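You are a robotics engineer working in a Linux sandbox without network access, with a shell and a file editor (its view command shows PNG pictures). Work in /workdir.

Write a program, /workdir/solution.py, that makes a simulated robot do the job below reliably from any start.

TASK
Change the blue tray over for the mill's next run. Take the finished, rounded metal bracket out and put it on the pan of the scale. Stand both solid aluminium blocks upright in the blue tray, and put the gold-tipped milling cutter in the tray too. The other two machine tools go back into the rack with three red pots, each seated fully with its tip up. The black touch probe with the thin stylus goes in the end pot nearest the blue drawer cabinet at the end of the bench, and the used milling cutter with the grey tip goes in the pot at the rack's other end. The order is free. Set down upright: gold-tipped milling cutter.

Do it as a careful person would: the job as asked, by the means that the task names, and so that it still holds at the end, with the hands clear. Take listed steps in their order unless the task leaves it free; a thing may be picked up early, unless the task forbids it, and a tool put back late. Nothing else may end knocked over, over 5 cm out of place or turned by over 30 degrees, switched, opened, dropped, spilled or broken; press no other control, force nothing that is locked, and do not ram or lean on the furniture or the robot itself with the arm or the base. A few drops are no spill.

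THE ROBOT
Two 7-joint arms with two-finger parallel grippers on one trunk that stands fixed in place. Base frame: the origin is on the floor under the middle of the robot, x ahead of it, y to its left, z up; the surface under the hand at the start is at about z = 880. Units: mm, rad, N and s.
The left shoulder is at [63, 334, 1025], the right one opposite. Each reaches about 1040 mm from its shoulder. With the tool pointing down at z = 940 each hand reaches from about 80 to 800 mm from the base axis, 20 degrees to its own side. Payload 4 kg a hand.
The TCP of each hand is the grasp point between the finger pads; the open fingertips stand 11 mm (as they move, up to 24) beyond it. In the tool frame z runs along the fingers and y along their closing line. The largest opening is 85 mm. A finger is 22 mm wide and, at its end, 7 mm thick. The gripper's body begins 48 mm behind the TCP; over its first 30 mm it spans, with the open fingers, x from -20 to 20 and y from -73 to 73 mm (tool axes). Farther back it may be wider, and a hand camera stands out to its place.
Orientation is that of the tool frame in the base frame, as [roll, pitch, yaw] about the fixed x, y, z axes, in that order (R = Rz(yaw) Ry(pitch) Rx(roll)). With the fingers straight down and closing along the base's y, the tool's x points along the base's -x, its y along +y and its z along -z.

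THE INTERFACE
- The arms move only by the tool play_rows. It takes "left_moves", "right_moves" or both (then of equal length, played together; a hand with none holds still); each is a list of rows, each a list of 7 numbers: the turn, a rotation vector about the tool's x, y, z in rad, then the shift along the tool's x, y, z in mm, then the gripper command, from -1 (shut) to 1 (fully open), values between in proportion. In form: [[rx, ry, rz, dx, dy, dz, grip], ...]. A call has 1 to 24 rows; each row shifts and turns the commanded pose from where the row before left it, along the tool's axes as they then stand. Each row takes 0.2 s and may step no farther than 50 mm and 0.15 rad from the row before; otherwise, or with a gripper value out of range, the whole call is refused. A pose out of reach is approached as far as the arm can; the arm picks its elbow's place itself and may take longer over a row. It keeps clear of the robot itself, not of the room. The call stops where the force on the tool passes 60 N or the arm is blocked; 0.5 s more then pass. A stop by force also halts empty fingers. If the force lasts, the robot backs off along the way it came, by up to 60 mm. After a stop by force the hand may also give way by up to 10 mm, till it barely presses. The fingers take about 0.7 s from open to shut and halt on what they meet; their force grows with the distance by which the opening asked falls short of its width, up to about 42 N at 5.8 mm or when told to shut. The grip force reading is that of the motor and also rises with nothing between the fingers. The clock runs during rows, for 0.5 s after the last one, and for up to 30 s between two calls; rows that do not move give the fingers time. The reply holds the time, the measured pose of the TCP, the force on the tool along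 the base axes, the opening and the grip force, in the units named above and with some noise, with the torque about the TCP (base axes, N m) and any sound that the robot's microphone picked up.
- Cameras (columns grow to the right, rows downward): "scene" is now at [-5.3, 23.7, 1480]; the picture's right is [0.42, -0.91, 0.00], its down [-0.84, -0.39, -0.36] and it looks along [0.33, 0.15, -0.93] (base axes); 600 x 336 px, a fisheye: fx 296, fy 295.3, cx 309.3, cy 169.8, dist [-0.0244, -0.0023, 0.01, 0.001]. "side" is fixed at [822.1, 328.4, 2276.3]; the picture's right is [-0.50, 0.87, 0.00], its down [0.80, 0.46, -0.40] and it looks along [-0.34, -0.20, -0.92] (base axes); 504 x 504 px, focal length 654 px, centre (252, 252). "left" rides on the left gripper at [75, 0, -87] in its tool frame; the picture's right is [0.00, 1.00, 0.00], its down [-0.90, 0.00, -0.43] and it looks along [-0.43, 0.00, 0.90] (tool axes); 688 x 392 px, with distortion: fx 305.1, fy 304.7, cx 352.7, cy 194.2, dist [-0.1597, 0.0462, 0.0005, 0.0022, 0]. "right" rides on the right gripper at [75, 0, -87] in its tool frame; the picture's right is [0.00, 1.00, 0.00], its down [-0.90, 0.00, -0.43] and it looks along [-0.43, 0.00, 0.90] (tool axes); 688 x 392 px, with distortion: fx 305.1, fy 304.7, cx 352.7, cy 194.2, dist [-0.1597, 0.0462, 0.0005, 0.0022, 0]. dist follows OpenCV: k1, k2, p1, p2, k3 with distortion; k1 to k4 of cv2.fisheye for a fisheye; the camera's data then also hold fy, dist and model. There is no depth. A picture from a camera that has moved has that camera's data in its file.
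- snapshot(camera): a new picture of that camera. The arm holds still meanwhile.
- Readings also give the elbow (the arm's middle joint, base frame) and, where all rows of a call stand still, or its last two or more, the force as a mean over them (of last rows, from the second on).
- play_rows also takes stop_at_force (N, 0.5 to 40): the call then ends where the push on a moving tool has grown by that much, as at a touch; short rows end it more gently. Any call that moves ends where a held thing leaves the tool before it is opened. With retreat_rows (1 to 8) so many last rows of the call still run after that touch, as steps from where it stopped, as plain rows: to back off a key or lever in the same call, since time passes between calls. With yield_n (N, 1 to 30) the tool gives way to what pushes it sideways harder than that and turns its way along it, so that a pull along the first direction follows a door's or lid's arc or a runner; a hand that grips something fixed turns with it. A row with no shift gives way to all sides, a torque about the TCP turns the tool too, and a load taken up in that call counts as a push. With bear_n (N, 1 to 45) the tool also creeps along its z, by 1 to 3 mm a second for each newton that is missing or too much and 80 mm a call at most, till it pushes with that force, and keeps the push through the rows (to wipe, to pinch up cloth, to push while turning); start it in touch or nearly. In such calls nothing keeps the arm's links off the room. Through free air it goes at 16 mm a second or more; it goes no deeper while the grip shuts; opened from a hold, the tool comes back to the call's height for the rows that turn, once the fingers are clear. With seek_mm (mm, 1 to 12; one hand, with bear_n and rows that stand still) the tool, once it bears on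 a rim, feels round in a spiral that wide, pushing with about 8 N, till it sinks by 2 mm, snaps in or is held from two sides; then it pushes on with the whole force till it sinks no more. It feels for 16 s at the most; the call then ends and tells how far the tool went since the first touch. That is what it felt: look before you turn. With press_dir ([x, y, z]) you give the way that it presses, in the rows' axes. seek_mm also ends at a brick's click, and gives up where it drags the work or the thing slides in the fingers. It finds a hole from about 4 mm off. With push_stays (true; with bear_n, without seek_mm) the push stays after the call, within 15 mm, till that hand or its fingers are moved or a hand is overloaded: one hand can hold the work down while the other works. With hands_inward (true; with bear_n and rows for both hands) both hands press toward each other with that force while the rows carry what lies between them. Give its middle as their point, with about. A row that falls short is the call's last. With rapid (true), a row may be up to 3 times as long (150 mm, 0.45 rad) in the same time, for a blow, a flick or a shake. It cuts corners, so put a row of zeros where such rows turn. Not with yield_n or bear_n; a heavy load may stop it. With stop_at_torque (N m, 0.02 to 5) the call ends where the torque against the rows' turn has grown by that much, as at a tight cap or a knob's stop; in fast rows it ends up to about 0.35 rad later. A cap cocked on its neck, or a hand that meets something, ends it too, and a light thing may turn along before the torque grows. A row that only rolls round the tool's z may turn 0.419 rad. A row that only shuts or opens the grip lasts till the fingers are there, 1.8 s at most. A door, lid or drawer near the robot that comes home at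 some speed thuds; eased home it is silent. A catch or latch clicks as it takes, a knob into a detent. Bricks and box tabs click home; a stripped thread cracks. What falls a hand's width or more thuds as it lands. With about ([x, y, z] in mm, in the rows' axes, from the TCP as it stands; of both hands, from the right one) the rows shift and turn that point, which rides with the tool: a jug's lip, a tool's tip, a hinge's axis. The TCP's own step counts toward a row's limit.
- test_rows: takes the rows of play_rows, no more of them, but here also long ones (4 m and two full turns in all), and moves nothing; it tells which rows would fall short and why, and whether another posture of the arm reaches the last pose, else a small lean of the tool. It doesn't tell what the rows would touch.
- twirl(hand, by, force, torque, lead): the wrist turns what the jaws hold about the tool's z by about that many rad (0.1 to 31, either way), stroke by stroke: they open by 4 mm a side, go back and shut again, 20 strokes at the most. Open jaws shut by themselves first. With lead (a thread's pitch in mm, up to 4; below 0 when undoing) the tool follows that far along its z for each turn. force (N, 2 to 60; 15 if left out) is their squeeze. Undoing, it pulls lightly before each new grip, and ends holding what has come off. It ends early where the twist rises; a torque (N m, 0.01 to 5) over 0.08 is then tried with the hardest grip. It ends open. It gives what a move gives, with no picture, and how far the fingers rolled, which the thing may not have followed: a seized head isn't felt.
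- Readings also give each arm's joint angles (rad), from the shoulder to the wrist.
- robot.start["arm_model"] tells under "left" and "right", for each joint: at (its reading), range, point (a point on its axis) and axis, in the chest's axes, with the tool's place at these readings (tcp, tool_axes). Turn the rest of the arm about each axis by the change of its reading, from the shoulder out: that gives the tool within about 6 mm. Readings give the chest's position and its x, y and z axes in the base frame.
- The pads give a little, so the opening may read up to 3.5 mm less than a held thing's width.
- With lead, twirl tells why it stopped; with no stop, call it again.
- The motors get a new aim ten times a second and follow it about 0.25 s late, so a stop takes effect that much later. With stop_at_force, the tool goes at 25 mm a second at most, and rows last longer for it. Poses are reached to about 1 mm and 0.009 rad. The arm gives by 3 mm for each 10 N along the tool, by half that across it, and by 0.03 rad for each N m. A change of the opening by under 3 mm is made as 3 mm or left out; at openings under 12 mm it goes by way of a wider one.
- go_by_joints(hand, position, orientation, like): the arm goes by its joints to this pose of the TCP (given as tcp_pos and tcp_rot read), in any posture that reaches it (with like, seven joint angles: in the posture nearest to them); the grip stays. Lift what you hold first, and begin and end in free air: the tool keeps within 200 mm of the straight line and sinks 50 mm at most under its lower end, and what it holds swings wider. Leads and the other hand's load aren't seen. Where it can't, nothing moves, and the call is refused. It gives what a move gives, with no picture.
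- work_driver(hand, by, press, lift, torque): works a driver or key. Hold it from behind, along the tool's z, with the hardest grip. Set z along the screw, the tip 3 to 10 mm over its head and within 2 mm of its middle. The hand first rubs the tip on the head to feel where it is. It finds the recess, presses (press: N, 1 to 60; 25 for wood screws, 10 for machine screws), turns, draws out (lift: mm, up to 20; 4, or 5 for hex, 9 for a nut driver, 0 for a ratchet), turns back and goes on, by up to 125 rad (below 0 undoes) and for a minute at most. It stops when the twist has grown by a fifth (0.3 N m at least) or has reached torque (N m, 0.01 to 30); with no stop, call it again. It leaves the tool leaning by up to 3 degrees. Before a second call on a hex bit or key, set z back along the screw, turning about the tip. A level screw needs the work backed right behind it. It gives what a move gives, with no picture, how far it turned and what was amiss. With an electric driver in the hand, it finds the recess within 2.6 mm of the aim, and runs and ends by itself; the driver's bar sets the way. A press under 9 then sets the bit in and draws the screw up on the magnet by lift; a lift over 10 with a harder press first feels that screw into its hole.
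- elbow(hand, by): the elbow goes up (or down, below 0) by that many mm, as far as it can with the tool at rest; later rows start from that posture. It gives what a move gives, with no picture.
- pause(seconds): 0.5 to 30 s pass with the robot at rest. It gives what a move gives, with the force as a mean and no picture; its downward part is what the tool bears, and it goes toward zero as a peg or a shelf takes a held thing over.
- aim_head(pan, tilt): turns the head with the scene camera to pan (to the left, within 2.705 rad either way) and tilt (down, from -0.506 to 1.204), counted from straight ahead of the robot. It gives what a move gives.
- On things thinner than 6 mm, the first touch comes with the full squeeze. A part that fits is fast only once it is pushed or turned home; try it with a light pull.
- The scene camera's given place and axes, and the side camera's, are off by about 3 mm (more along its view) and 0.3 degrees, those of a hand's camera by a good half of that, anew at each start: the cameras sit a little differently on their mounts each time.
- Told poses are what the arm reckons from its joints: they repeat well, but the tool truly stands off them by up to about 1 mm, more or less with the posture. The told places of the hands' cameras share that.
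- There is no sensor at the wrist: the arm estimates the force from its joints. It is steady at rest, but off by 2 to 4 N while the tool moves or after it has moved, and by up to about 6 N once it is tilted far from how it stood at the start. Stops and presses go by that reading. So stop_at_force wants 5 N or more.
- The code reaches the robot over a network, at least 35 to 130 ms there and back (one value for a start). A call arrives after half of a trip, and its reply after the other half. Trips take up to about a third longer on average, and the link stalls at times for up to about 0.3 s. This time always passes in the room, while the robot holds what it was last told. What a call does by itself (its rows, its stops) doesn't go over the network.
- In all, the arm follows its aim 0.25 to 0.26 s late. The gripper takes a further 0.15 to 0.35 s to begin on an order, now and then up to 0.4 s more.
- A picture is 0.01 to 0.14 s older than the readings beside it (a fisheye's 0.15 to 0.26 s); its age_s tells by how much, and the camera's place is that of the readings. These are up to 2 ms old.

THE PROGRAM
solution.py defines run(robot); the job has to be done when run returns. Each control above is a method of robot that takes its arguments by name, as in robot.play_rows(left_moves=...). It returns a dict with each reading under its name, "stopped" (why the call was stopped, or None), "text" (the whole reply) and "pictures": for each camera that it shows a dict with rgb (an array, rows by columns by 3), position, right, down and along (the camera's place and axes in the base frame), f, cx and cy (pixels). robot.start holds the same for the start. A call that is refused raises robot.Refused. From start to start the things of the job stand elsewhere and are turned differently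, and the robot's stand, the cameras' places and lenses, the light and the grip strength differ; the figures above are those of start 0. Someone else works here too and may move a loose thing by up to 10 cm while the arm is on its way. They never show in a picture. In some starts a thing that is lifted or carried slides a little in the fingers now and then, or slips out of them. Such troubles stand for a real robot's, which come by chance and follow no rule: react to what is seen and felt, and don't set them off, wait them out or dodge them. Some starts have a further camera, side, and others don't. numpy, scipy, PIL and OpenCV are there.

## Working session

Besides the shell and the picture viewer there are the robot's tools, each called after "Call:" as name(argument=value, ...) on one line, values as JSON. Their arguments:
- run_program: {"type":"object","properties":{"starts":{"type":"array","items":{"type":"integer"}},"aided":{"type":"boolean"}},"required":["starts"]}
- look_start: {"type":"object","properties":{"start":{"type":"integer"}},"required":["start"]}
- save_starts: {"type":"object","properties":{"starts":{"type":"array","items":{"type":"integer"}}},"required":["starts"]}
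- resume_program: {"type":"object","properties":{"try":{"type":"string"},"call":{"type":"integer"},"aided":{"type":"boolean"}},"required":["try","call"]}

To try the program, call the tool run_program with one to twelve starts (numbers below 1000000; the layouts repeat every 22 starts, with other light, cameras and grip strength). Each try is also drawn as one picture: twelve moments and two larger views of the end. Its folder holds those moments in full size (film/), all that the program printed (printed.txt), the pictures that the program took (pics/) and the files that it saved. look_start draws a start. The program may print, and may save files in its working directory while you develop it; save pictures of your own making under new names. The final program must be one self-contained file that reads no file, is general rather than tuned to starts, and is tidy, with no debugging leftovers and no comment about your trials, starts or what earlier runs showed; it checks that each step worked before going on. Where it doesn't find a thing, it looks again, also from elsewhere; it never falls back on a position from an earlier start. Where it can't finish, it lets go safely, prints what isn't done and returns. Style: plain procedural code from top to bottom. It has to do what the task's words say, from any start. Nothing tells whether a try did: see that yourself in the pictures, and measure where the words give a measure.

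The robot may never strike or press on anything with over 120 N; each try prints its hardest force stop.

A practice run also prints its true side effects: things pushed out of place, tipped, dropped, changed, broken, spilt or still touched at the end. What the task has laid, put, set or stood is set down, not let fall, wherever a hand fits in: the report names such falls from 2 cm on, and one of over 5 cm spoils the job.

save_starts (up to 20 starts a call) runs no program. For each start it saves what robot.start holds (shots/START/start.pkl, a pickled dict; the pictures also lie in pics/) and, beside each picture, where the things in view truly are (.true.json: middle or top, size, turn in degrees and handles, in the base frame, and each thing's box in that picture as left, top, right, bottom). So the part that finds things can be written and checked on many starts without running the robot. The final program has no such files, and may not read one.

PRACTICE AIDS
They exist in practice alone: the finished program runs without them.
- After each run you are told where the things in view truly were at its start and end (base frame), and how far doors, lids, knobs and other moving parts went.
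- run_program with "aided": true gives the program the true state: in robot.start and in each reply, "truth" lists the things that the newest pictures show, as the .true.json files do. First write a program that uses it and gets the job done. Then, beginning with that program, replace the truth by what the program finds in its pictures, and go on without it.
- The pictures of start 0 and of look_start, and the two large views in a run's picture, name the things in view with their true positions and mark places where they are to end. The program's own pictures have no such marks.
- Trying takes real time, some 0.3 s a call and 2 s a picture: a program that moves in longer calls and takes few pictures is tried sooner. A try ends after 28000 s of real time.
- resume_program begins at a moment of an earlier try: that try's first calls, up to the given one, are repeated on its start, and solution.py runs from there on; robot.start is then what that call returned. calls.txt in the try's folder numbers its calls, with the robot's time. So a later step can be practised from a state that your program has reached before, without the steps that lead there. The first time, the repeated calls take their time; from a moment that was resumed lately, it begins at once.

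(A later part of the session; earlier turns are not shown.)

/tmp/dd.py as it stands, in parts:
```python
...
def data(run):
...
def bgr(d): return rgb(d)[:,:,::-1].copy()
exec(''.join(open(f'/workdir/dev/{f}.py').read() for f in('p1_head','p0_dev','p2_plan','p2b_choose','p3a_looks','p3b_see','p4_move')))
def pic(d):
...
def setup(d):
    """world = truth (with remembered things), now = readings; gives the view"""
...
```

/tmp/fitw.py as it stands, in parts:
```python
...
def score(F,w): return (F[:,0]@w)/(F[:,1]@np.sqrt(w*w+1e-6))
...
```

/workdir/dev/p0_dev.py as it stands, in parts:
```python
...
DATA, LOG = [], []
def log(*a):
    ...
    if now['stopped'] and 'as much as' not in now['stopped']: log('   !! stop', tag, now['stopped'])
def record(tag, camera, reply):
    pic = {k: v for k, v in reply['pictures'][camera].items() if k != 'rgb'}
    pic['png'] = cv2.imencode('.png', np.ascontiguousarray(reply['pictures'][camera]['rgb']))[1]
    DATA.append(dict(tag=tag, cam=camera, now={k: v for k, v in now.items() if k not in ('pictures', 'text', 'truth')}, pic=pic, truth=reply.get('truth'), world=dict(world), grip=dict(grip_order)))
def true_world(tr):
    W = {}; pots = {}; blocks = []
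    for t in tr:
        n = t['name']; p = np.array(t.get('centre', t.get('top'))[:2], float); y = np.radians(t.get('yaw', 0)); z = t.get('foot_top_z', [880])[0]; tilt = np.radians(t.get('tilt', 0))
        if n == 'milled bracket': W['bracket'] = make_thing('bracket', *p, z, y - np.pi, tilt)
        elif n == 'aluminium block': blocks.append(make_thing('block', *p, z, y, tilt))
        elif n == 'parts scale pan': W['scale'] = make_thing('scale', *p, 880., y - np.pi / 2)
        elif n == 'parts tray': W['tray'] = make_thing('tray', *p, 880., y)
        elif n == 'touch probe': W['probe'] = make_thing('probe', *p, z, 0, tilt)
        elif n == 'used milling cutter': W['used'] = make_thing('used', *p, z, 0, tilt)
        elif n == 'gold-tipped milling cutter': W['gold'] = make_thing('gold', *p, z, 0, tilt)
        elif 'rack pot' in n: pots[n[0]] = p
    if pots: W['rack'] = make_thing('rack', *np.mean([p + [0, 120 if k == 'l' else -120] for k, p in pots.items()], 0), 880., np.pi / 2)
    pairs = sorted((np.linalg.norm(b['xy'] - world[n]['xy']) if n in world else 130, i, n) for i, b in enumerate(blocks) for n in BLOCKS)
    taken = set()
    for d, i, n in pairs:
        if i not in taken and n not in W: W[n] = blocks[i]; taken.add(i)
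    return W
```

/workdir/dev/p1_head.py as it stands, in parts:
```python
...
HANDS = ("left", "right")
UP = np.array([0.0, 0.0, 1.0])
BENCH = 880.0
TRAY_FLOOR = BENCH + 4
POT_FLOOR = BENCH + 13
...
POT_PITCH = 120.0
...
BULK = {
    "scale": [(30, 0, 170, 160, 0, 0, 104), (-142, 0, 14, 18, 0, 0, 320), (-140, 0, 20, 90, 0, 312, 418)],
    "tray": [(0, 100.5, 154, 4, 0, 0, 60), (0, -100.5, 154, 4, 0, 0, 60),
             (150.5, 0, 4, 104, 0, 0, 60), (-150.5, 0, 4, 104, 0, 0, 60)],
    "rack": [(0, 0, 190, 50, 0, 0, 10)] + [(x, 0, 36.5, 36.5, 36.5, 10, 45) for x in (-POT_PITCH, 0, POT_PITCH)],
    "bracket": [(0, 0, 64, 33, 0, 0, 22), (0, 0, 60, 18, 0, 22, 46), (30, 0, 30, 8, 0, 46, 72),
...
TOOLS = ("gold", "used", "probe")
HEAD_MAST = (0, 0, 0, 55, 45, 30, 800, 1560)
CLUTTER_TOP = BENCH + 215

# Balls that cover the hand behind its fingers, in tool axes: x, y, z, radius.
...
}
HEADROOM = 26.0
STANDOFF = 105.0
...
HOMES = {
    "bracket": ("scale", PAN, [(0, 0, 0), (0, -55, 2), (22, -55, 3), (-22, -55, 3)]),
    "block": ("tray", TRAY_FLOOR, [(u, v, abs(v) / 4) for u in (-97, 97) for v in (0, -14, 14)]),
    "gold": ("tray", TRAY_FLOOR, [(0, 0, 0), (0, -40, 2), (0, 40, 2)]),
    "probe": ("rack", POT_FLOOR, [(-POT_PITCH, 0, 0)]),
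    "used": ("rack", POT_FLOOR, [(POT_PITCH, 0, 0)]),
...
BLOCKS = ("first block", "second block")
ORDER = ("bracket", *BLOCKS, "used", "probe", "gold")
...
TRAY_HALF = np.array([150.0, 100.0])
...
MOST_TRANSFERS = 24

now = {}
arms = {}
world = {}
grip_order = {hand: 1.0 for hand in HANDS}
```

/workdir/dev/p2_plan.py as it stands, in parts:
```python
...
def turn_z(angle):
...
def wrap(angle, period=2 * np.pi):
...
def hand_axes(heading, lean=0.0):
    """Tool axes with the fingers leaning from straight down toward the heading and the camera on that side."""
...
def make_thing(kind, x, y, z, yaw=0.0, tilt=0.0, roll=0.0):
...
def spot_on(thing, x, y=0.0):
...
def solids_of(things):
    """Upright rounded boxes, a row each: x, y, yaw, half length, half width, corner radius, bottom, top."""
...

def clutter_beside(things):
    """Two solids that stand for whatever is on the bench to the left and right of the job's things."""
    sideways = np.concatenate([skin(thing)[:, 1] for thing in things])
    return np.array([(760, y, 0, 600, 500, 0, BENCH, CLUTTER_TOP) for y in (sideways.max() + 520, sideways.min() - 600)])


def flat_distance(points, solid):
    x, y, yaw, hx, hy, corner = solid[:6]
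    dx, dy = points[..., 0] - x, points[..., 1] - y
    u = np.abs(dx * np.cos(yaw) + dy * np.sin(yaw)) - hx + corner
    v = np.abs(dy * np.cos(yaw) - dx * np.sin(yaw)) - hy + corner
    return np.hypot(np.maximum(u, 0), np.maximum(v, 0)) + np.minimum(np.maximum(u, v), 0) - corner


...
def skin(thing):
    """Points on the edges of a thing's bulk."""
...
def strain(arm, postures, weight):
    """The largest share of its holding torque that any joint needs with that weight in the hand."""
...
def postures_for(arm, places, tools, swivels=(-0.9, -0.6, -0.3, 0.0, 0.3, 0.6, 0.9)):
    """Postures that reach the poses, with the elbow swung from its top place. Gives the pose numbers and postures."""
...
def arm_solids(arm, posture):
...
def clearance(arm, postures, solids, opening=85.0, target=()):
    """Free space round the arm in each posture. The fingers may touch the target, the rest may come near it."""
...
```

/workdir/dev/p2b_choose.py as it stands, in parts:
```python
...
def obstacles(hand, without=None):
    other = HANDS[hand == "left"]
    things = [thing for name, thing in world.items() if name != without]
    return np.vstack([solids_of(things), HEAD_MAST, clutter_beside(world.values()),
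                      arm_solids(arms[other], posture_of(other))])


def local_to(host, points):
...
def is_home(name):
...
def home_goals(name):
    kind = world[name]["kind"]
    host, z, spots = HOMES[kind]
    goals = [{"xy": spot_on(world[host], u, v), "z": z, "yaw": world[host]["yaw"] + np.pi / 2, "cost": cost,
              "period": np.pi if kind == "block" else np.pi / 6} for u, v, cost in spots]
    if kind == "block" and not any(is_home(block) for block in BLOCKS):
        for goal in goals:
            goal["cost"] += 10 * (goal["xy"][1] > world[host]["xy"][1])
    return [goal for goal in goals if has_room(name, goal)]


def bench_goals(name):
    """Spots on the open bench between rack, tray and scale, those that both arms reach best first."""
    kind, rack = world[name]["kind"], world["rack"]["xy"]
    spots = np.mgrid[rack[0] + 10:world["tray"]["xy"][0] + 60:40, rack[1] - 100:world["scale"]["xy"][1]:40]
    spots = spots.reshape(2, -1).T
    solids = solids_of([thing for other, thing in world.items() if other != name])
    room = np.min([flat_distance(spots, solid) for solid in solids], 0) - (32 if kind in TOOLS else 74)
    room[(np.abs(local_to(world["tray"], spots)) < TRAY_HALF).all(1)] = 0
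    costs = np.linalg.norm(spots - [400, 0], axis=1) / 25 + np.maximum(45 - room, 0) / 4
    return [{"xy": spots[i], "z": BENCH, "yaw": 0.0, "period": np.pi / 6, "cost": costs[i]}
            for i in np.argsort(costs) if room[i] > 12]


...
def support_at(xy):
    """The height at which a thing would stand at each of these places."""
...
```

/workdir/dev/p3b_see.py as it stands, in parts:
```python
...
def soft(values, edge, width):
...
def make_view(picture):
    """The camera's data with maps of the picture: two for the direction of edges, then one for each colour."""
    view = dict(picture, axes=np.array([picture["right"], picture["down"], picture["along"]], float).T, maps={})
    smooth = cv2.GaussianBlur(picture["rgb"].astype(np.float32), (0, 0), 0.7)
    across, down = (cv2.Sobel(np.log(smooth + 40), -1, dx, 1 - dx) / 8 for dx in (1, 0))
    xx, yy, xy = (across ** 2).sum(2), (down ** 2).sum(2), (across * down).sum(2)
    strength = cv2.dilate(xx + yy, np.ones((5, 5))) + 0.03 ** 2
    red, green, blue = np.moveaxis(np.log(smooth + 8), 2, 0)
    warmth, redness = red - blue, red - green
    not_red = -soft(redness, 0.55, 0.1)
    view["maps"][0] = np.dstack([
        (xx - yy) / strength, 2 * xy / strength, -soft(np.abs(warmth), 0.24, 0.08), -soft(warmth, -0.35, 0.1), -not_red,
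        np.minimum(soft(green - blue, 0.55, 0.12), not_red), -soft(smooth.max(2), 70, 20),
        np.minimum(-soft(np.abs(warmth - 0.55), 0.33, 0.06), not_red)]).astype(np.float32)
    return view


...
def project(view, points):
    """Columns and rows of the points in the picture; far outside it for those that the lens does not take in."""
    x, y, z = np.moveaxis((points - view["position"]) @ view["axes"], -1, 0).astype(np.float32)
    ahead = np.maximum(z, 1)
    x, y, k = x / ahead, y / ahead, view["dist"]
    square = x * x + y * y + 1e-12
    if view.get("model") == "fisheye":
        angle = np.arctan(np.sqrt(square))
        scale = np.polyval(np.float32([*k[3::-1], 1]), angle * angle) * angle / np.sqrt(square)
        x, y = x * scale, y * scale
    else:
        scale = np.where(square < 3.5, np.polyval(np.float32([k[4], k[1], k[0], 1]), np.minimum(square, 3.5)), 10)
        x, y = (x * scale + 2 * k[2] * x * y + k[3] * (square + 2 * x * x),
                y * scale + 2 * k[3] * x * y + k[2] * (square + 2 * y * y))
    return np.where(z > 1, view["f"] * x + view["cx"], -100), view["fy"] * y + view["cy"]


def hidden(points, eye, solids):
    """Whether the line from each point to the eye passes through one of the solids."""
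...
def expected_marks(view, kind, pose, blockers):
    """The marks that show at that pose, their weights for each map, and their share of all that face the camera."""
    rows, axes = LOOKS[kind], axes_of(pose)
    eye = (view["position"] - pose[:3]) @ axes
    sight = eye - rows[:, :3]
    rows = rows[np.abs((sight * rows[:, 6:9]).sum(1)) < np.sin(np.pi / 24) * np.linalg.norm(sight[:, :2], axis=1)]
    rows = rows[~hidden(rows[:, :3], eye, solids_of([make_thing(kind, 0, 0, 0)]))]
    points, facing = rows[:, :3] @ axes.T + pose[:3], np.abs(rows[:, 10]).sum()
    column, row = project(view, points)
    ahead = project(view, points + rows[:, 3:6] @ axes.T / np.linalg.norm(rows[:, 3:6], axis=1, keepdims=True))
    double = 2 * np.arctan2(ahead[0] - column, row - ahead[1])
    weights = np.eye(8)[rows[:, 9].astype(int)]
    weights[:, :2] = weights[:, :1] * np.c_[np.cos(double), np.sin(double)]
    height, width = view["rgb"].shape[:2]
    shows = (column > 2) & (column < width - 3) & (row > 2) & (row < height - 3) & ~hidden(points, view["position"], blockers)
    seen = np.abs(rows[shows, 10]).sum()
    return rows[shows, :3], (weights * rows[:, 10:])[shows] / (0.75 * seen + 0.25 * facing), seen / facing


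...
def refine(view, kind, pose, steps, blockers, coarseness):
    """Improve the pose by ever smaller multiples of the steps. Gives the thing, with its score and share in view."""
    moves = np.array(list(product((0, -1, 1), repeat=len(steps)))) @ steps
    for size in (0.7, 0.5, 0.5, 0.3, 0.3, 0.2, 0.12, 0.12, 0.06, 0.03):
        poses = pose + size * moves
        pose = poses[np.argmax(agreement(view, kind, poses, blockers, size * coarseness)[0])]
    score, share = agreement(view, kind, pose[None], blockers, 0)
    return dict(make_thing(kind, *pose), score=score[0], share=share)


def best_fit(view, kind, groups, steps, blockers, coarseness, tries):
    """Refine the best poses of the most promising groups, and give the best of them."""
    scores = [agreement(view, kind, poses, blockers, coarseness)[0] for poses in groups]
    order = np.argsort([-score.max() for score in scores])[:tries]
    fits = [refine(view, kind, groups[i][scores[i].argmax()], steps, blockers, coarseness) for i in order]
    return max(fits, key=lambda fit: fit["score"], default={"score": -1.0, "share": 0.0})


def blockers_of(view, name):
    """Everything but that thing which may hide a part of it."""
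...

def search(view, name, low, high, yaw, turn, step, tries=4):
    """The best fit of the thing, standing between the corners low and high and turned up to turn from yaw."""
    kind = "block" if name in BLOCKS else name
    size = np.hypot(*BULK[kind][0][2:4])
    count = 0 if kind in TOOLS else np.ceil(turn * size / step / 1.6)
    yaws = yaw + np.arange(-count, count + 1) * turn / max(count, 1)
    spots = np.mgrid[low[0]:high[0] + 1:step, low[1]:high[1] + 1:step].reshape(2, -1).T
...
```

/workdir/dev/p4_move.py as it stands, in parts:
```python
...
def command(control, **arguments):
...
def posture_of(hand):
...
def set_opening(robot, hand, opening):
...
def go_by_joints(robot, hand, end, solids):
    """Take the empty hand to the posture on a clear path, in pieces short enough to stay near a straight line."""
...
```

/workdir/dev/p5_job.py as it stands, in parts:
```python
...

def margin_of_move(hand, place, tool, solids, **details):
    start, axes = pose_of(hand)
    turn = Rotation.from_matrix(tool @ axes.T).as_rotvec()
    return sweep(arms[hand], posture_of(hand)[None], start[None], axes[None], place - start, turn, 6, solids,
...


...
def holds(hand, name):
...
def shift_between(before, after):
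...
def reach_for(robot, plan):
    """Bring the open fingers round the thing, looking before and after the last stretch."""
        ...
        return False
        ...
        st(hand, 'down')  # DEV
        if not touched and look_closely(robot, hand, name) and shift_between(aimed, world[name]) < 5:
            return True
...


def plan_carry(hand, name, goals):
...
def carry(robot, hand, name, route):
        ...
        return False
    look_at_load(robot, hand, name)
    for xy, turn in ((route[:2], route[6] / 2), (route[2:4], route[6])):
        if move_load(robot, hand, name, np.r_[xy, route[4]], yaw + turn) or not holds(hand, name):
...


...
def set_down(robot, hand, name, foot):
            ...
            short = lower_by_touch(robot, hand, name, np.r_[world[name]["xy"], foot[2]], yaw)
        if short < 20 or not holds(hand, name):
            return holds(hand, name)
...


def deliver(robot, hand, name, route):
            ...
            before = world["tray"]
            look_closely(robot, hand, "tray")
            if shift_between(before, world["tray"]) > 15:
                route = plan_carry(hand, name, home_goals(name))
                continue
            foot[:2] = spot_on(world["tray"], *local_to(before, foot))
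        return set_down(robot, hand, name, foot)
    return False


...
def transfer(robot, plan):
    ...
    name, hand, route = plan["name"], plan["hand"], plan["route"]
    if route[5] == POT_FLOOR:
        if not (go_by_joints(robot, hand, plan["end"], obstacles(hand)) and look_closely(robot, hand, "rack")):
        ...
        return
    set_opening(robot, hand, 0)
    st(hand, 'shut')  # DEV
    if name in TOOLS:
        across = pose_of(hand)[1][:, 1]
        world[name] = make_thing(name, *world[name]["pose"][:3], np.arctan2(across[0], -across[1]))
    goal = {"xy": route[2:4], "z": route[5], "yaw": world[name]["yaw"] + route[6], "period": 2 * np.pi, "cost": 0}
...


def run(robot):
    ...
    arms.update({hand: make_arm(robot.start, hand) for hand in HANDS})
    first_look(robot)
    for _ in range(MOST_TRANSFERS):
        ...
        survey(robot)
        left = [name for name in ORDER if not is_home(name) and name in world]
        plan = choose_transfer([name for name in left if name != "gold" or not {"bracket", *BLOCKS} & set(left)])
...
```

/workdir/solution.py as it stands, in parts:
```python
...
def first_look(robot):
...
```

View /tmp/v/a.png

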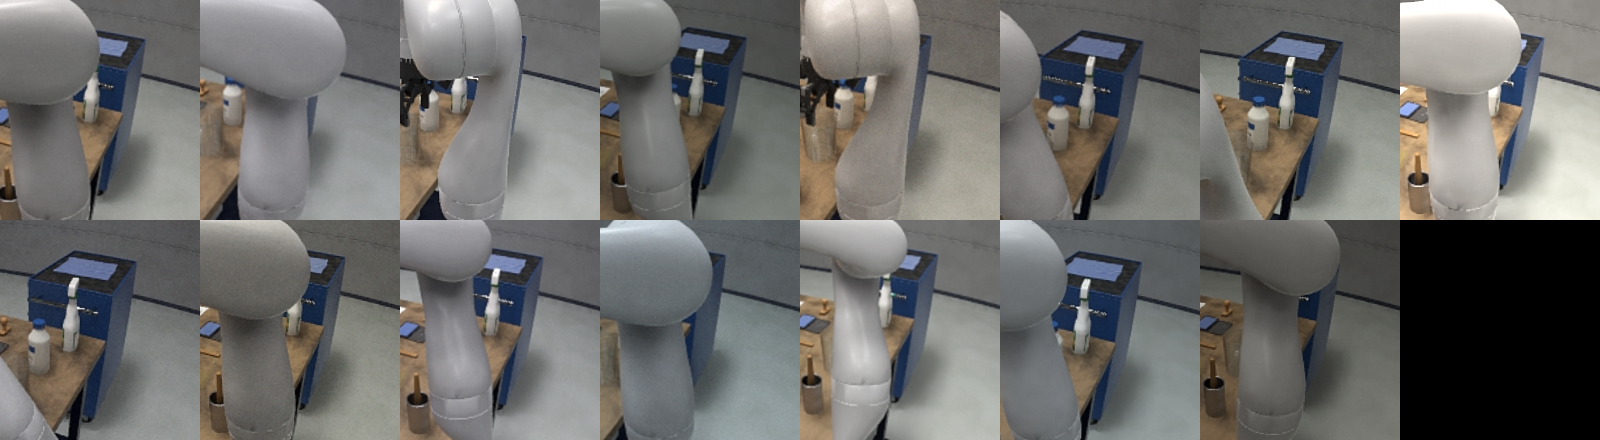

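```bash
cd /workdir/dev; cat > p3a_looks.py <<'E'


# ---------------------------------------------------------------- what the things look like

EDGE, GREY, BLUE, RED, GOLD, DARK, STEEL_BLUE = 0, 2, 3, 4, 5, 6, 7


def marks(points, look, weight, tangents=UP, normals=0.0):
    """Marks on a thing, a row each: point, edge direction, normal if it shows only as an outline, look, weight."""
    rows = np.zeros((len(points), 11))
    rows[:, :3], rows[:, 3:6], rows[:, 6:9], rows[:, 9], rows[:, 10] = points, tangents, normals, look, weight
    rows[:, 10] /= len(points)
    return rows


def lines(corners, weight, count=6):
    """Edges that join the corners."""
    corners, shares = np.array(corners, float), (np.arange(count)[:, None] + 0.5) / count
    sides = np.diff(corners, axis=0)
    points = corners[:-1, None] + shares * sides[:, None]
    return marks(points.reshape(-1, 3), EDGE, weight, np.repeat(sides, count, 0))


def frame(hx, hy, z, weight, count=6, x=0.0):
    return lines([(x + u * hx, v * hy, z) for u, v in ((1, 1), (-1, 1), (-1, -1), (1, -1), (1, 1))], weight, count)


def sheet(xs, ys, zs, look, weight):
    return marks(list(product(xs, ys, zs)), look, weight)


def spokes(count):
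    return turn_z(np.arange(count) * 2 * np.pi / count)[..., 0]


def ring(radius, z, look, weight, count=24, x=0.0):
    return marks(radius * spokes(count) + [x, 0, z], look, weight, np.cross(UP, spokes(count)))


def flank(radius, low, top, weight):
    """The outline of an upright cylinder."""
    normals, heights = np.tile(spokes(24), (4, 1)), np.repeat(np.linspace(low, top, 4), 24)
    return marks(radius * normals + np.outer(heights, UP), EDGE, 12 * weight, UP, normals)


def curve(middle, out, weight):
    """An edge that bends round the middle, through the points that lie so far out from it."""
    return marks(middle + out, EDGE, weight, np.cross(np.cross(out[0], out[1]), out))


HOLDER_LOOKS = [ring(20, 95, EDGE, 1.5, 32), ring(31.5, 53, EDGE, 2, 32), ring(31.5, 32, EDGE, 0.3),
                flank(21, 66, 90, 0.3), ring(26.5, 57, GREY, 0.9, 12)]
CUTTER_LOOKS = HOLDER_LOOKS + [ring(6.5, 142, EDGE, 0.6, 16), flank(7, 102, 136, 1.3), ring(14, 95, GREY, 0.7, 12),
                               ring(14, 95, DARK, -0.4, 12)]
LOOKS = {kind: np.vstack(parts) for kind, parts in {
    "gold": CUTTER_LOOKS + [sheet([0], [0], (106, 118, 130, 141), GOLD, 1.2), sheet([0], [0], (106, 141), DARK, -0.5)],
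    "used": CUTTER_LOOKS + [sheet([0], [0], (106, 118, 130, 141), GOLD, -1.2), sheet([0], [0], (106, 120), DARK, 0.5)],
    "probe": HOLDER_LOOKS + [ring(16, 120, EDGE, 1.5), flank(16, 99, 116, 1.5), ring(16, 96, EDGE, 0.5),
                             ring(16, 107, DARK, 1.2, 8), ring(10, 120, DARK, 0.3, 8), ring(26, 118, DARK, -0.3, 12),
                             ring(3, 153, EDGE, 0.4, 8)],
    "block": [frame(64.5, 34.5, 100, 4.8, 8), frame(65, 35, 0, 1.3),
              *(lines([(x, y, 0), (x, y, 100)], 0.3, 4) for x in (-65, 65) for y in (-35, 35)),
              sheet((-55, -20, 20, 55), (-26, 0, 26), [100], GREY, 1.6),
              sheet((-40, 0, 40), (-46, 46), [100], GREY, -0.5), sheet((-76, 76), (-20, 20), [100], GREY, -0.6)],
    "bracket": [frame(63.5, 33.5, 22, 2.6, 8),
                *(curve((x, 0, 22), 30 * spokes(24)[2:11, [2, 0, 1]], 0.6) for x in (-60, 60)),
                *(curve((41, y, 78), 7 * spokes(10)[:, [0, 2, 1]], 0.7) for y in (-8, 8)),
                *(lines([(-40.5, y, 52), (27, y, 89)], 0.7, 8) for y in (-8, 8)),
                *(lines([(27, y, 89), (34, y, 96), (48, y, 96), (59, y, 84)], 0.2, 2) for y in (-8, 8)),
                lines([(-40.5, -8, 52), (-40.5, 8, 52)], 0.2, 3), lines([(27, -8, 89), (27, 8, 89)], 0.5, 3),
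                sheet((-50, -20, 10, 40), (-13, 13), [49], GREY, 2),
                marks([(-25, 0, 60), (-5, 0, 71), (15, 0, 82), (41, 0, 97)], GREY, 0.7)],
    "tray": [frame(154.5, 104.5, 60, 2.4, 10), frame(147, 96.5, 60, 1.8, 10), frame(144, 93, 6, 1.2),
             sheet((-150.5, 150.5), (-80, -27, 27, 80), [60], BLUE, 1),
             sheet((-130, -65, 0, 65, 130), (-100.5, 100.5), [60], BLUE, 1.5),
             sheet((-175, 175), (-80, 0, 80), [0], BLUE, -0.6), sheet((-110, 0, 110), (-125, 125), [0], BLUE, -1.5)],
    "rack": [frame(189.5, 49.5, 10, 2.4, 8),
             *(ring(radius, z, look, weight, x=x) for x in (-POT_PITCH, 0, POT_PITCH) for radius, z, look, weight
               in ((36.5, 45, EDGE, 0.5), (24.5, 45, EDGE, 0.8), (30.5, 45, RED, 0.9), (36.5, 28, RED, 0.3)))],
    "scale": [frame(113, 154, 104.5, 6, 10), frame(18, 88, 419, 1, x=-140),
              lines([(-160, 88, 412), (-160, 88, 318), (-160, -88, 318), (-160, -88, 412)], 0.8),
              sheet((-95, 0, 95), (-135, -45, 45, 135), [105], GREY, 1.5),
              sheet([-160], (-65, 0, 65), (335, 395), GREY, 0.6), sheet((-80, 0, 80), [-200], [0], GREY, -0.3)],
}.items()}
E
python3 - <<'E'
s=open('p3b_see.py').read()
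a=s.index('    warmth, redness'); b=s.index('    return view')
s=s[:a]+'''    view["maps"][0] = np.dstack([
        (xx - yy) / strength, 2 * xy / strength, soft(-np.abs(red - blue), -0.24, 0.08), soft(blue - red, 0.35, 0.1),
        soft(red - green, 0.55, 0.1), soft(green - blue, 0.27, 0.1), soft(-smooth.max(2), -70, 20),
        np.minimum(np.minimum(soft(blue - red, 0.55, 0.1), soft(green - red, 0.28, 0.05)), soft(blue, 3.95, 0.1)),
    ]).astype(np.float32)
'''+s[b:]
s=s.replace('''    rows = rows[~hidden(rows[:, :3], eye, solids_of([make_thing(kind, 0, 0, 0)]))]
''','''    on_axis = ~rows[:, :2].any(1)
    rows = rows[on_axis | ~hidden(rows[:, :3], eye, solids_of([make_thing(kind, 0, 0, 0)]))]
''')
s=s.replace('''    shows = (column > 2) & (column < width - 3) & (row > 2) & (row < height - 3) & ~hidden(points, view["position"], blockers)
''','''    shows = (column > 2) & (column < width - 3) & (row > 2) & (row < height - 3)
    shows &= ~hidden(points, view["position"], blockers)
''')
a=s.index('def search(')
s=s[:a]+'''def kind_of(name):
    return "block" if name in BLOCKS else name


def search(view, name, middle, reach, yaw, turn):
    """The best fit of the standing thing, within reach of the middle and turned by up to turn from yaw."""
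    kind = kind_of(name)
    step, size = SEARCH_STEP[kind] * (1 if view.get("model") == "fisheye" else 0.7), np.hypot(*BULK[kind][0][2:4])
    count = 0 if kind in TOOLS else np.ceil(turn * size / step / 1.6)
    yaws = yaw + np.arange(-count, count + 1) * turn / max(count, 1)
    across, along = np.ceil(np.broadcast_to(reach, 2) / step)
    cells = np.mgrid[-across:across + 1, -along:along + 1].reshape(2, -1).T
    taken = [world[other]["xy"] for other in ORDER if other in world and other != name and name in ORDER]
    for xy, radius in [*((xy, 55) for xy in taken), *((xy, 20) for other, xy in ruled_out if other == kind)]:
        cells = cells[np.linalg.norm(middle + step * cells - xy, axis=1) > radius]
    spots = middle + step * cells
    feet = np.c_[spots, support_at(spots) if name in ORDER else np.full(len(spots), BENCH)]
    tiles = (cells + 6) // 12 @ [1, 100] + 1e4 * feet[:, 2]
    groups = [np.c_[feet[tiles == tile], np.tile([yaw, 0, 0], ((tiles == tile).sum(), 1))]
              for tile in np.unique(tiles) for yaw in yaws]
    steps = step * np.diag([1, 1, 1, 1 / size, 0, 0])[[0, 1] if kind in TOOLS else [0, 1, 3]]
    return best_fit(view, kind, groups, steps, blockers_of(view, name), step, 8)


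def search_round(view, name, reach, turn):
    return search(view, name, world[name]["xy"], reach, world[name]["yaw"], turn)
'''
open('p3b_see.py','w').write(s)

s=open('p1_head.py').read()
s=s.replace('''now = {}
''','''# For each kind: the spacing of the places tried in a picture, and the score from which a fit is believed.
SEARCH_STEP = {"scale": 16, "tray": 16, "rack": 16, "block": 10, "bracket": 8, "gold": 6, "used": 6, "probe": 6}
SURE = {"scale": 0.42, "tray": 0.48, "rack": 0.42, "block": 0.5, "bracket": 0.33, "gold": 0.42, "used": 0.42,
        "probe": 0.41}
NAMES = ("scale", "tray", "rack", "gold", "probe", *BLOCKS, "used", "bracket")
WORKSPACE = np.array([[580.0, 0.0], [430.0, 850.0]])
STRAY = 130.0

now = {}
''').replace('''world = {}
''','''world = {}
landmarks = {}
ruled_out = []
given_up = set()
setbacks = []
''').replace('HEADROOM = 26.0','HEADROOM = 32.0').replace('CLUTTER_TOP = BENCH + 215','CLUTTER_TOP = BENCH + 215\nFAR_CLUTTER_TOP = BENCH + 400')
open('p1_head.py','w').write(s)

s=open('p2_plan.py').read()
a=s.index('def clutter_beside'); b=s.index('def flat_distance')
s=s[:a]+'''def clutter_beside(things):
    """Solids that stand for whatever is on the bench to the left and right of the job's things."""
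    sideways = np.concatenate([skin(thing)[:, 1] for thing in things])
    left, right = sideways.max() + 20, sideways.min() - 100
    near = [(760, y, 0, 600, 500, 0, BENCH, CLUTTER_TOP) for y in (left + 500, right - 500)]
    far = [(900, y, 0, 460, 500, 0, BENCH, FAR_CLUTTER_TOP) for y in (max(left, 500) + 500, min(right, -500) - 500)]
    return np.array(near + far)


'''+s[b:]
open('p2_plan.py','w').write(s)
E
cat /tmp/t3.py
```

```text
import sys,time,pickle; sys.path.insert(0,'/workdir/dev')
exec(''.join(open(f'/workdir/dev/{f}.py').read() for f in('p1_head','p2_plan','p2b_choose','p4_move')))
from layouts import layout
np.set_printoptions(precision=2,suppress=True,linewidth=200)
st=pickle.load(open('/workdir/shots/0/start.pkl','rb'))
for h,s in zip(HANDS,(1,-1)):
    arms[h]=make_arm(st,h); now[h+'_joint angles']=postures_for(arms[h],np.array([[110,s*600,1230.]]),hand_axes(s*1.4)[None],(0,))[1][0]
if sys.argv[1]=='t': ORDER=("bracket","used","probe",*BLOCKS,"gold")
for s in [int(a) for a in sys.argv[2:]]:
    world.clear(); out=[]; t0=time.time()
    for k,t in layout(s).items(): world[{'block1':BLOCKS[0],'block2':BLOCKS[1]}.get(k,k)]=make_thing(t['kind'],*t['xy'],t['z'],t['yaw'])
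    for it in range(12):
        todo=[n for n in ORDER if not is_home(n)]
        if not todo: break
        ready=[n for n in todo if n!='gold' or not set(todo)&{'bracket',*BLOCKS}]
        p=choose_transfer(ready)
        if not p: out.append(f'NONE {todo}'); break
        n=p['name']; t=world[n]; r=p['route']; nh=12 if n in TOOLS else 2
        out.append(f"{n[:2]}{'*' if r[5]==BENCH else ''} {p['hand'][0]} l{GRIPS[t['kind']][p['grip']//nh][0]} m{p['merit']:.0f}")
        world[n]=make_thing(t['kind'],*r[2:4],r[5],t['yaw']+r[6])
    print(s,' | '.join(out),f'{time.time()-t0:.0f}s',flush=True)
```

```bash
cd /workdir/dev; python3 - <<'E'
s=open('p3b_see.py').read()
s=s.replace('''    view = dict(picture, axes=np.array([picture["right"], picture["down"], picture["along"]], float).T, maps={})
''','''    axes = np.array([picture["right"], picture["down"], picture["along"]], float).T
    view = dict(picture, axes=axes, close=picture.get("model") != "fisheye", maps={})
''').replace('''    if view.get("model") == "fisheye":
        angle''','''    if not view["close"]:
        angle''').replace('''(1 if view.get("model") == "fisheye" else 0.7)''','''(0.7 if view["close"] else 1)''')
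s=s.replace('score=score[0], share=share)','score=score[0], share=share, close=view["close"])')
s=s.replace('default={"score": -1.0, "share": 0.0})','default={"kind": kind, "score": -1.0, "share": 0.0})')
s=s.replace('def search(view, name, middle, reach, yaw, turn):','def search(view, name, middle, reach, yaw, turn, avoid=()):')
s=s.replace('''[*((xy, 55) for xy in taken), *((xy, 20) for other, xy in ruled_out if other == kind)]''','''[*product(taken, [55]), *product(avoid, [25])]''')
s+='''

def believed(fit, allowance=0.0):
    return fit["score"] > SURE[fit["kind"]] - allowance
'''
open('p3b_see.py','w').write(s)

open('p3c_find.py','w').write('''

# ---------------------------------------------------------------- finding things

def look(robot, camera):
    command(robot.snapshot, camera=camera)
    record(camera)  # DEV
    return make_view(now["pictures"][camera])


def discover(view, name):
    """Search the whole bench for the thing, and enter it in the world if it is there."""
    (middle, reach), yaw, turn = WORKSPACE, 0.0, 0.6 if name == "scale" else np.pi / 2
    if name == "bracket":
        if name in world or "tray" not in world:
            return False
        middle, reach, turn = world["tray"]["xy"], STRAY, np.pi
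    if name == "rack":
        if "cabinet" not in landmarks:
            return False
        yaw = np.arctan2(*(middle - landmarks["cabinet"])[::-1])
    fit = search(view, name, middle, reach, yaw, turn, [] if view["close"] else ruled_out[name])
    note('discover', name, fit)  # DEV
    if believed(fit):
        world[name] = fit
    return believed(fit)


def relocate(view, name, reach=STRAY):
    """Bring the entry of a known thing up to date. False if the picture does not bear it out."""
    if name not in world:
        return False
    known = world[name]
    near = far = search_round(view, name, 10, 0.06)
    if reach and (view["close"] or not believed(near, -0.08)):
        far = search_round(view, name, reach, np.pi if name == "bracket" and not view["close"] else 0.8)
    note('near', name, near); far is near or note('far', name, far)  # DEV
    if believed(far) and far["score"] > near["score"] + (0.03 if view["close"] else 0.12):
        world[name] = far
    elif not believed(near, 0.12 if view["close"] else 0.08):
        return not view["close"] and known.get("close", False) and near["share"] < 0.35
    elif view["close"] or np.linalg.norm(near["xy"] - known["xy"]) > (25 if name == "bracket" else 14):
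        world[name] = near
    return True


def look_closely(robot, hand, name, reach=STRAY):
    """Measure the thing with a hand's camera, and the tray too if that shows well."""
    view = look(robot, hand)
    if "tray" in world and name != "tray":
        tray = search_round(view, "tray", 10, 0.06)
        if believed(tray) and tray["share"] > 0.6:
            note('also', 'tray', tray)  # DEV
            world["tray"] = tray
    found = relocate(view, name, reach)
    world[name] = dict(world[name], doubted=not found)
    return found


def look_at_load(robot, hand, name):
    """Measure how a held tool has slid and tilted in the fingers."""
    view, (ahead, aside, _) = look(robot, hand), turn_z(world[name]["yaw"]).T
    steps = np.array([[*3 * ahead, 0, 0, 0], [*1.5 * aside, 0, 0, 0], [*3 * UP, 0, 0, 0], [*-3 * ahead, 0, 0.03, 0]])
    groups = [world[name]["pose"] + np.array(list(product(range(-2, 3), (-1, 0, 1), (z, z + 1), range(-3, 4)))) @ steps
              for z in range(-8, 3, 2)]
    fit = best_fit(view, name, groups, steps, blockers_of(view, name), 3, 3)
    note('load', name, fit)  # DEV
    if believed(fit, 0.08):
        world[name] = make_thing(name, *fit["pose"])


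def hover_over(robot, xy):
    """Take a hand to where its camera looks down on that place. Gives the hand, or None if neither gets there."""
    for hand in HANDS if xy[1] > 0 else HANDS[::-1]:
        arm, solids = arms[hand], obstacles(hand)
        heading = np.arctan2(*(xy - arm["shoulder"][:2])[::-1])
        tools = np.array([hand_axes(heading + turn, lean) for lean in (0.44, 0.1, 0.8, 1.1) for turn in (0, -0.8, 0.8)])
        numbers, postures = postures_for(arm, np.r_[xy, BENCH + 60] - tools @ FOCUS, tools, (0, -0.4, 0.4))
        if len(postures):
            room = np.minimum(clearance(arm, postures, solids), 1000 * (1 - strain(arm, postures, 0.0)))
            pick = np.argmax(np.minimum(room, 45) - numbers - 3 * np.abs(postures[:, [2, 4]]).sum(1))
            if room[pick] > 20 and go_by_joints(robot, hand, postures[pick], solids):
                return hand
    return None


def find_scale(robot):
    """Find the one tall thing near the arms before they move."""
    fits = []
    for pan in (0.6, -0.6, 0.9, 0.2):
        command(robot.aim_head, pan=pan, tilt=0.9)
        fits.append(search(look(robot, "scene"), "scale", *WORKSPACE, 0.0, 0.6))
        note('first', 'scale', fits[-1])  # DEV
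        if believed(fits[-1]):
            break
    world["scale"] = max(fits, key=lambda fit: fit["score"])


def find_cabinet(robot):
    """Turn each parked hand outward and look for the cabinet's blue beyond the bench's ends."""
    spots = np.mgrid[-200:1400:15, 1200:2400:15, BENCH:BENCH + 1].reshape(3, -1).T
    for bend in (1.25, 0.95, 1.5):
        sightings = []
        for hand, side in zip(HANDS, (1, -1)):
            if go_by_joints(robot, hand, rest_posture(hand) - bend * np.eye(7)[5], obstacles(hand)):
                view, beyond = look(robot, hand), spots * [1, side, 1]
                column, row = (part[None].astype(np.float32) for part in project(view, beyond))
                blue = cv2.remap(view["maps"][0], column, row, cv2.INTER_NEAREST)[0, :, STEEL_BLUE]
                sightings.append(beyond[blue > 0, :2])
        sightings.sort(key=len)
        log('cabinet', [(len(s), s.mean(0) if len(s) else 0) for s in sightings])  # DEV
        if sightings and len(sightings[-1]) > 100 + 2 * sum(map(len, sightings[:-1])):
            landmarks["cabinet"] = sightings[-1].mean(0)
            return


def needs_closer_look(name):
    return world[name].get("doubted") or name in ORDER and is_home(name) and not world[name].get("close")


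def survey(robot):
    """Bring the world up to date with the head's camera, and with a hand's for whatever that leaves in doubt."""
    park(robot)
    view = look(robot, "scene")
    for name in NAMES:
        if not (relocate(view, name) or discover(view, name)) and name in world and name not in FIXTURES:
            world[name] = dict(world[name], doubted=True)
    for name in [name for name in NAMES if name in world and needs_closer_look(name)]:
        log('   !! closer look', name)  # DEV
        hand = hover_over(robot, world[name]["xy"])
        if hand and not look_closely(robot, hand, name):
            ruled_out[name].append(world.pop(name)["xy"])
        park(robot)
    for xy in LOOKOUTS:
        missing = [name for name in NAMES if name not in world and name not in given_up]
        missing and log('   !! missing', missing)  # DEV
        hand = missing and hover_over(robot, xy)
        if hand:
            view = look(robot, hand)
            for name in missing:
                discover(view, name)
            park(robot)
    given_up.update(set(NAMES) - set(world))
''')

s=open('p1_head.py').read()
s=s.replace('ruled_out = []','ruled_out = {name: [] for name in NAMES}')
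s=s.replace('''STRAY = 130.0
''','''FIXTURES = ("scale", "rack")
LOOKOUTS = np.array(list(product((420.0, 780.0), (-420.0, 0.0, 380.0))))
STRAY = 130.0
FOCUS = np.array([-97.0, 0.0, 273.0])
''')
open('p1_head.py','w').write(s)

s=open('p4_move.py').read()
s+='''

def rest_posture(hand):
    side = 1 if hand == "left" else -1
    return postures_for(arms[hand], np.array([[110.0, side * 600, 1230]]), hand_axes(side * 1.4)[None], (0,))[1][0]


def park(robot):
    """Take each hand to its side of the robot, out of the head camera's view of the bench."""
    for hand in HANDS:
        if np.abs(posture_of(hand) - rest_posture(hand)).max() > 0.1:
            go_by_joints(robot, hand, rest_posture(hand), obstacles(hand))
'''
open('p4_move.py','w').write(s)

s=open('p2b_choose.py').read()
s=s.replace('''    host, z, spots = HOMES[kind]
    goals =''','''    host, z, spots = HOMES[kind]
    if host not in world:
        return []
    goals =''')
s=s.replace('''    kind, rack = world[name]["kind"], world["rack"]["xy"]
    spots = np.mgrid[rack[0] + 10:world["tray"]["xy"][0] + 60:40, rack[1] - 100:world["scale"]["xy"][1]:40]
    spots = spots.reshape(2, -1).T
''','''    kind, hosts = world[name]["kind"], np.array([world[host]["xy"] for host in world if host not in ORDER])
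    low, high = hosts.min(0), hosts.max(0)
    spots = np.mgrid[low[0] + 10:high[0] + 50:40, low[1] - 100:high[1]:40].reshape(2, -1).T
''').replace('''    room[(np.abs(local_to(world["tray"], spots)) < TRAY_HALF).all(1)] = 0
''','''    room[support_at(spots) > BENCH] = 0
''')
s=s.replace('''    return np.vstack([solids_of(things), HEAD_MAST, clutter_beside(world.values()),
                      arm_solids(arms[other], posture_of(other))])''','''    return np.vstack([solids_of(things), HEAD_MAST, clutter_beside(world.values()),
                      arm_solids(arms[other], posture_of(other))])''')
open('p2b_choose.py','w').write(s)

s=open('p5_job.py').read()
s=s[s.index('\n\ndef margin_of_move'):]
s=s.replace('''        if not touched and look_closely(robot, hand, name) and''','''        if not touched and look_closely(robot, hand, name, reach=0) and''')
s=s.replace('''    look_at_load(robot, hand, name)
    for xy, turn''','''    for xy, turn''')
s=s.replace('''        look_at_load(robot, hand, name)
        for _ in range(2):''','''        if name in TOOLS:
            look_at_load(robot, hand, name)
        for _ in range(2):''')
s=s.replace('''        if short < 20 or not holds(hand, name):''','''        if short < (10 if into_pot else 40) or not holds(hand, name):''')
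s=s.replace('''            look_closely(robot, hand, "tray")
            if shift_between(before, world["tray"]) > 15:
                route = plan_carry(hand, name, home_goals(name))
                continue
            foot[:2] = spot_on(world["tray"], *local_to(before, foot))
''','''            relocate(look(robot, "scene"), "tray")
            if world["tray"] is not before:
                log('   !! tray moved')  # DEV
                route = plan_carry(hand, name, home_goals(name))
                continue
''')
a=s.index('    if route[5] == POT_FLOOR:'); b=s.index('    set_opening(robot, hand, 0)')
s=s[:a]+'''    host = HOMES[kind_of(name)][0]
    before = world[host]
    if route[5] == POT_FLOOR or route[5] == TRAY_FLOOR and not before["close"]:
        if not (go_by_joints(robot, hand, plan["end"], obstacles(hand)) and look_closely(robot, hand, host)):
            return
    if not reach_for(robot, plan):
        return
    if route[5] != BENCH:
        route[2:4] = spot_on(world[host], *local_to(before, route[2:4]))
'''+s[b:]
a=s.index('    first_look(robot)'); b=s.index('        left = [name for name in ORDER if not is_home(name) and')
s=s[:a]+'''    find_scale(robot)
    park(robot)
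    find_cabinet(robot)
    command(robot.aim_head, pan=0.1, tilt=0.9)
    park(robot)
    discover(look(robot, "scene"), "scale")
    for _ in range(MOST_TRANSFERS):
        survey(robot)
'''+s[b:]
open('p5_job.py','w').write(s)

s=open('p0_dev.py').read()
a=s.index('def record'); b=s.index('def true_world')
s=s[:a]+'''def record(camera):
    import inspect
    pic = {k: v for k, v in now['pictures'][camera].items() if k != 'rgb'}
    pic['png'] = cv2.imencode('.png', np.ascontiguousarray(now['pictures'][camera]['rgb']))[1]
    f = inspect.stack()[2]; tag = f.function + ' ' + str(f.frame.f_locals.get('name', '') if f.function != 'survey' else '')
    log('  pic', len(DATA), camera, tag)
    DATA.append(dict(tag=tag.strip(), cam=camera, now={k: v for k, v in now.items() if k not in ('pictures', 'text', 'truth')}, pic=pic, truth=now.get('truth'), world=dict(world), grip=dict(grip_order)))
def note(what, name, fit):
    if 'pose' not in fit: return log('    ', what, name, 'nothing')
    W = true_world(now['truth']) if now.get('truth') else {}
    e = [fit['pose'][:3] - W[m]['pose'][:3] for m in W if kind_of(m) == kind_of(name)]
    log('    ', what, name, 'score %.2f share %.2f' % (fit['score'], fit['share']), fit['pose'], *(['err', min(e, key=np.linalg.norm)] if e else []))
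'''+s[b:]
open('p0_dev.py','w').write(s)
E
cat > /workdir/dev/build.sh <<'E'
cd /workdir/dev; cat p1_head.py p0_dev.py p2_plan.py p2b_choose.py p3a_looks.py p3b_see.py p4_move.py p3c_find.py p5_job.py p9_dev.py > ../solution.py; python3 -m py_compile ../solution.py
E
sh build.sh
sed -i "s/'p3b_see','p4_move')/'p3b_see','p4_move','p3c_find')/" /tmp/dd.py
cat > /tmp/v3.py <<'E'
import sys; sys.path.insert(0,'/tmp')
from dd import *
import time
for r in sorted(glob.glob('/workdir/runs/01[12]_*'))[int(sys.argv[1])::2]:
    D=data(r); out=[]; t0=time.time()
    view,W=setup(D[0]); world.clear(); f=search(view,'scale',*WORKSPACE,0.,.6)
    out.append('first %.2f e%.0f'%(f['score'],np.linalg.norm(f['xy']-W['scale']['xy'])))
    view,W=setup(D[3]); world.clear(); landmarks['cabinet']=np.array([450,-1700.]); now.pop('truth',0)
    for n in NAMES:
        ok=discover(view,n); f=world.get(n)
        e=min(np.linalg.norm(f['xy']-W[m]['xy']) for m in W if kind_of(m)==kind_of(n)) if ok else -1
        out.append('%s %s e%.0f%s'%(n[:3],LOG[-1].split('score')[1].split()[0],e,' FLIP' if ok and n in('bracket','rack') and abs(wrap(f['yaw']-W[n]['yaw']))>.2 else ''))
    print(r[-3:],' | '.join(out),'%.0fs'%(time.time()-t0),flush=True)
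E
export OMP_NUM_THREADS=1 OPENBLAS_NUM_THREADS=1; (timeout 550 python3 /tmp/v3.py 0 > /tmp/o0 2>&1 & timeout 550 python3 /tmp/v3.py 1 > /tmp/o1 2>&1; wait); cat /tmp/o0 /tmp/o1
```

```text
rt1 first 0.51 e7 | sca 0.57 e2 | tra 0.69 e3 | rac 0.50 e7 | gol 0.61 e5 | pro 0.57 e3 | fir 0.68 e2 | sec 0.63 e5 | use 0.62 e3 | bra 0.47 e4 34s
rt4 first 0.54 e4 | sca 0.64 e9 | tra 0.67 e6 | rac 0.60 e2 | gol 0.65 e2 | pro 0.53 e4 | fir 0.70 e4 | sec 0.66 e3 | use 0.59 e4 | bra 0.45 e3 34s
112 first 0.57 e4 | sca 0.56 e3 | tra 0.66 e6 | rac 0.62 e1 | gol 0.64 e0 | pro 0.49 e2 | fir 0.75 e1 | sec 0.66 e2 | use 0.54 e2 | bra 0.48 e4 34s
115 first 0.55 e10 | sca 0.56 e7 | tra 0.68 e12 | rac 0.58 e4 | gol 0.64 e4 | pro 0.53 e7 | fir 0.76 e4 | sec 0.74 e5 | use 0.59 e7 | bra 0.47 e9 35s
117 first 0.48 e5 | sca 0.57 e4 | tra 0.71 e4 | rac 0.59 e4 | gol 0.60 e3 | pro 0.45 e4 | fir 0.76 e3 | sec 0.63 e3 | use 0.51 e3 | bra 0.47 e5 35s
119 first 0.47 e13 | sca 0.50 e1 | tra 0.70 e4 | rac 0.58 e2 | gol 0.60 e1 | pro 0.52 e8 | fir 0.66 e5 | sec 0.66 e3 | use 0.62 e8 | bra 0.48 e4 34s
123 first 0.59 e6 | sca 0.55 e5 | tra 0.66 e9 | rac 0.61 e9 | gol 0.60 e9 | pro 0.48 e10 | fir 0.76 e8 | sec 0.68 e9 | use 0.55 e10 | bra 0.46 e10 34s
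131 first 0.55 e6 | sca 0.62 e4 | tra 0.53 e11 | rac 0.61 e5 | gol 0.59 e4 | pro 0.49 e7 | fir 0.71 e5 | sec 0.70 e5 | use 0.44 e1187 | bra 0.47 e9 35s
t14 first 0.55 e8 | sca 0.63 e3 | tra 0.70 e5 | rac 0.61 e2 | gol 0.63 e2 | pro 0.49 e3 | fir 0.72 e2 | sec 0.70 e2 | use 0.49 e876 | bra 0.44 e5 34s
110 first 0.51 e9 | sca 0.59 e10 | tra 0.72 e3 | rac 0.62 e4 | gol 0.60 e3 | pro 0.52 e4 | fir 0.76 e4 | sec 0.68 e4 | use 0.60 e3 | bra 0.45 e3 34s
113 first 0.54 e8 | sca 0.54 e6 | tra 0.72 e7 | rac 0.61 e7 | gol 0.62 e7 | pro 0.50 e7 | fir 0.74 e7 | sec 0.68 e7 | use 0.58 e6 | bra 0.51 e9 34s
116 first 0.58 e4 | sca 0.61 e3 | tra 0.65 e9 | rac 0.58 e7 | gol 0.61 e6 | pro 0.48 e9 | fir 0.68 e7 | sec 0.66 e7 | use 0.55 e8 | bra 0.51 e8 34s
118 first 0.54 e1 | sca 0.58 e2 | tra 0.66 e3 | rac 0.58 e3 | gol 0.63 e3 | pro 0.53 e4 | fir 0.73 e2 | sec 0.73 e2 | use 0.51 e4 | bra 0.52 e3 35s
120 first 0.52 e3 | sca 0.54 e3 | tra 0.70 e2 | rac 0.59 e2 | gol 0.63 e2 | pro 0.54 e4 | fir 0.65 e2 | sec 0.60 e3 | use 0.52 e3 | bra 0.46 e3 36s
126 first 0.53 e5 | sca 0.52 e5 | tra 0.71 e3 | rac 0.51 e4 | gol 0.60 e4 | pro 0.52 e7 | fir 0.64 e8 | sec 0.60 e6 | use 0.61 e5 | bra 0.50 e4 35s
```

```bash
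cd /workdir; export OMP_NUM_THREADS=1 OPENBLAS_NUM_THREADS=1; (timeout 570 python3 /tmp/t3.py b $(seq 0 2 21) > /tmp/o0 2>&1 & timeout 570 python3 /tmp/t3.py b $(seq 1 2 21) > /tmp/o1 2>&1; wait); cat /tmp/o0 /tmp/o1 | sort -n
```

```text
0 br l l0.26 m23 | fi r l0.0 m13 | se l l0.0 m11 | us r l0.62 m18 | pr r l0.62 m17 | go r l0.62 m2 26s
1 br l l0.0 m27 | fi r l0.0 m12 | se l l0.0 m14 | us l l0.62 m20 | pr r l0.62 m14 | go r l0.62 m3 29s
2 br l l0.52 m11 | fi r l0.0 m13 | se l l0.68 m8 | us r l0.62 m19 | pr r l0.62 m16 | go r l0.0 m2 30s
3 br l l0.0 m25 | fi l l0.52 m2 | se l l0.68 m6 | us l l0.62 m19 | pr r l0.62 m16 | go r l0.62 m2 25s
4 us r l0.78 m13 | pr l l0.62 m5 | NONE ['bracket', 'first block', 'second block', 'gold'] 11s
5 br l l0.52 m14 | fi r l0.68 m5 | se l l0.68 m7 | us l l0.62 m14 | pr r l0.62 m17 | go r l0.0 m3 25s
6 br l l0.26 m23 | fi r l0.0 m12 | se l l0.0 m13 | us l l0.62 m20 | pr r l0.62 m17 | go r l0.62 m2 29s
7 br l l0.0 m21 | fi l l0.68 m6 | se l l0.0 m12 | us l l0.62 m19 | pr l l0.62 m14 | go l l0.62 m2 26s
8 br l l0.26 m22 | fi r l0.0 m12 | se l l0.0 m9 | us r l0.62 m17 | pr r l0.62 m18 | go r l0.62 m2 28s
9 br l l0.52 m10 | fi r l0.0 m12 | us l l0.62 m21 | pr r l0.62 m17 | se* l l0.0 m-2 | se r l0.0 m14 | go r l0.62 m3 49s
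10 br l l0.52 m15 | fi r l0.0 m9 | se l l0.26 m6 | us r l0.95 m-2 | pr l l0.62 m15 | go r l0.62 m3 32s
11 br l l0.26 m23 | fi r l0.52 m1 | se l l0.0 m9 | us r l0.62 m17 | pr l l0.62 m14 | go r l0.62 m4 32s
12 br l l0.26 m23 | fi r l0.0 m9 | se l l0.0 m9 | us l l0.62 m19 | pr r l0.62 m17 | go r l0.62 m4 24s
13 br r l0.78 m8 | fi r l0.0 m11 | se r l0.68 m9 | us r l0.62 m19 | pr r l0.62 m5 | go r l0.0 m3 25s
14 pr r l0.78 m-5 | us r l0.78 m-6 | br* r l0.52 m-24 | br l l0.78 m-3 | fi r l0.68 m6 | se r l0.68 m-1 | go r l0.35 m2 139s
15 br l l0.26 m23 | fi r l0.0 m11 | se l l0.0 m10 | us l l0.62 m20 | pr r l0.62 m18 | go r l0.62 m4 31s
16 br l l0.0 m23 | se l l0.68 m-2 | us l l0.62 m17 | pr l l0.62 m-6 | fi* l l0.0 m-8 | fi r l0.68 m4 | go l l0.62 m3 61s
17 br l l0.78 m3 | fi r l0.0 m12 | se r l0.0 m12 | us r l0.62 m18 | pr l l0.62 m15 | go r l0.0 m3 28s
18 br l l0.26 m22 | fi r l0.68 m6 | se l l0.68 m9 | us l l0.62 m19 | pr r l0.62 m17 | go l l0.62 m3 27s
19 br l l0.0 m27 | fi r l0.68 m5 | se l l0.0 m13 | us r l0.62 m17 | pr r l0.62 m18 | go r l0.62 m3 29s
20 br l l0.26 m21 | fi l l0.0 m0 | se r l0.68 m6 | us l l0.62 m19 | pr r l0.62 m17 | go r l0.62 m2 25s
21 br r l0.78 m1 | fi r l0.68 m-2 | us r l0.62 m18 | pr r l0.62 m12 | se* l l0.26 m-2 | se r l0.26 m10 | go r l0.0 m3 38s
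```

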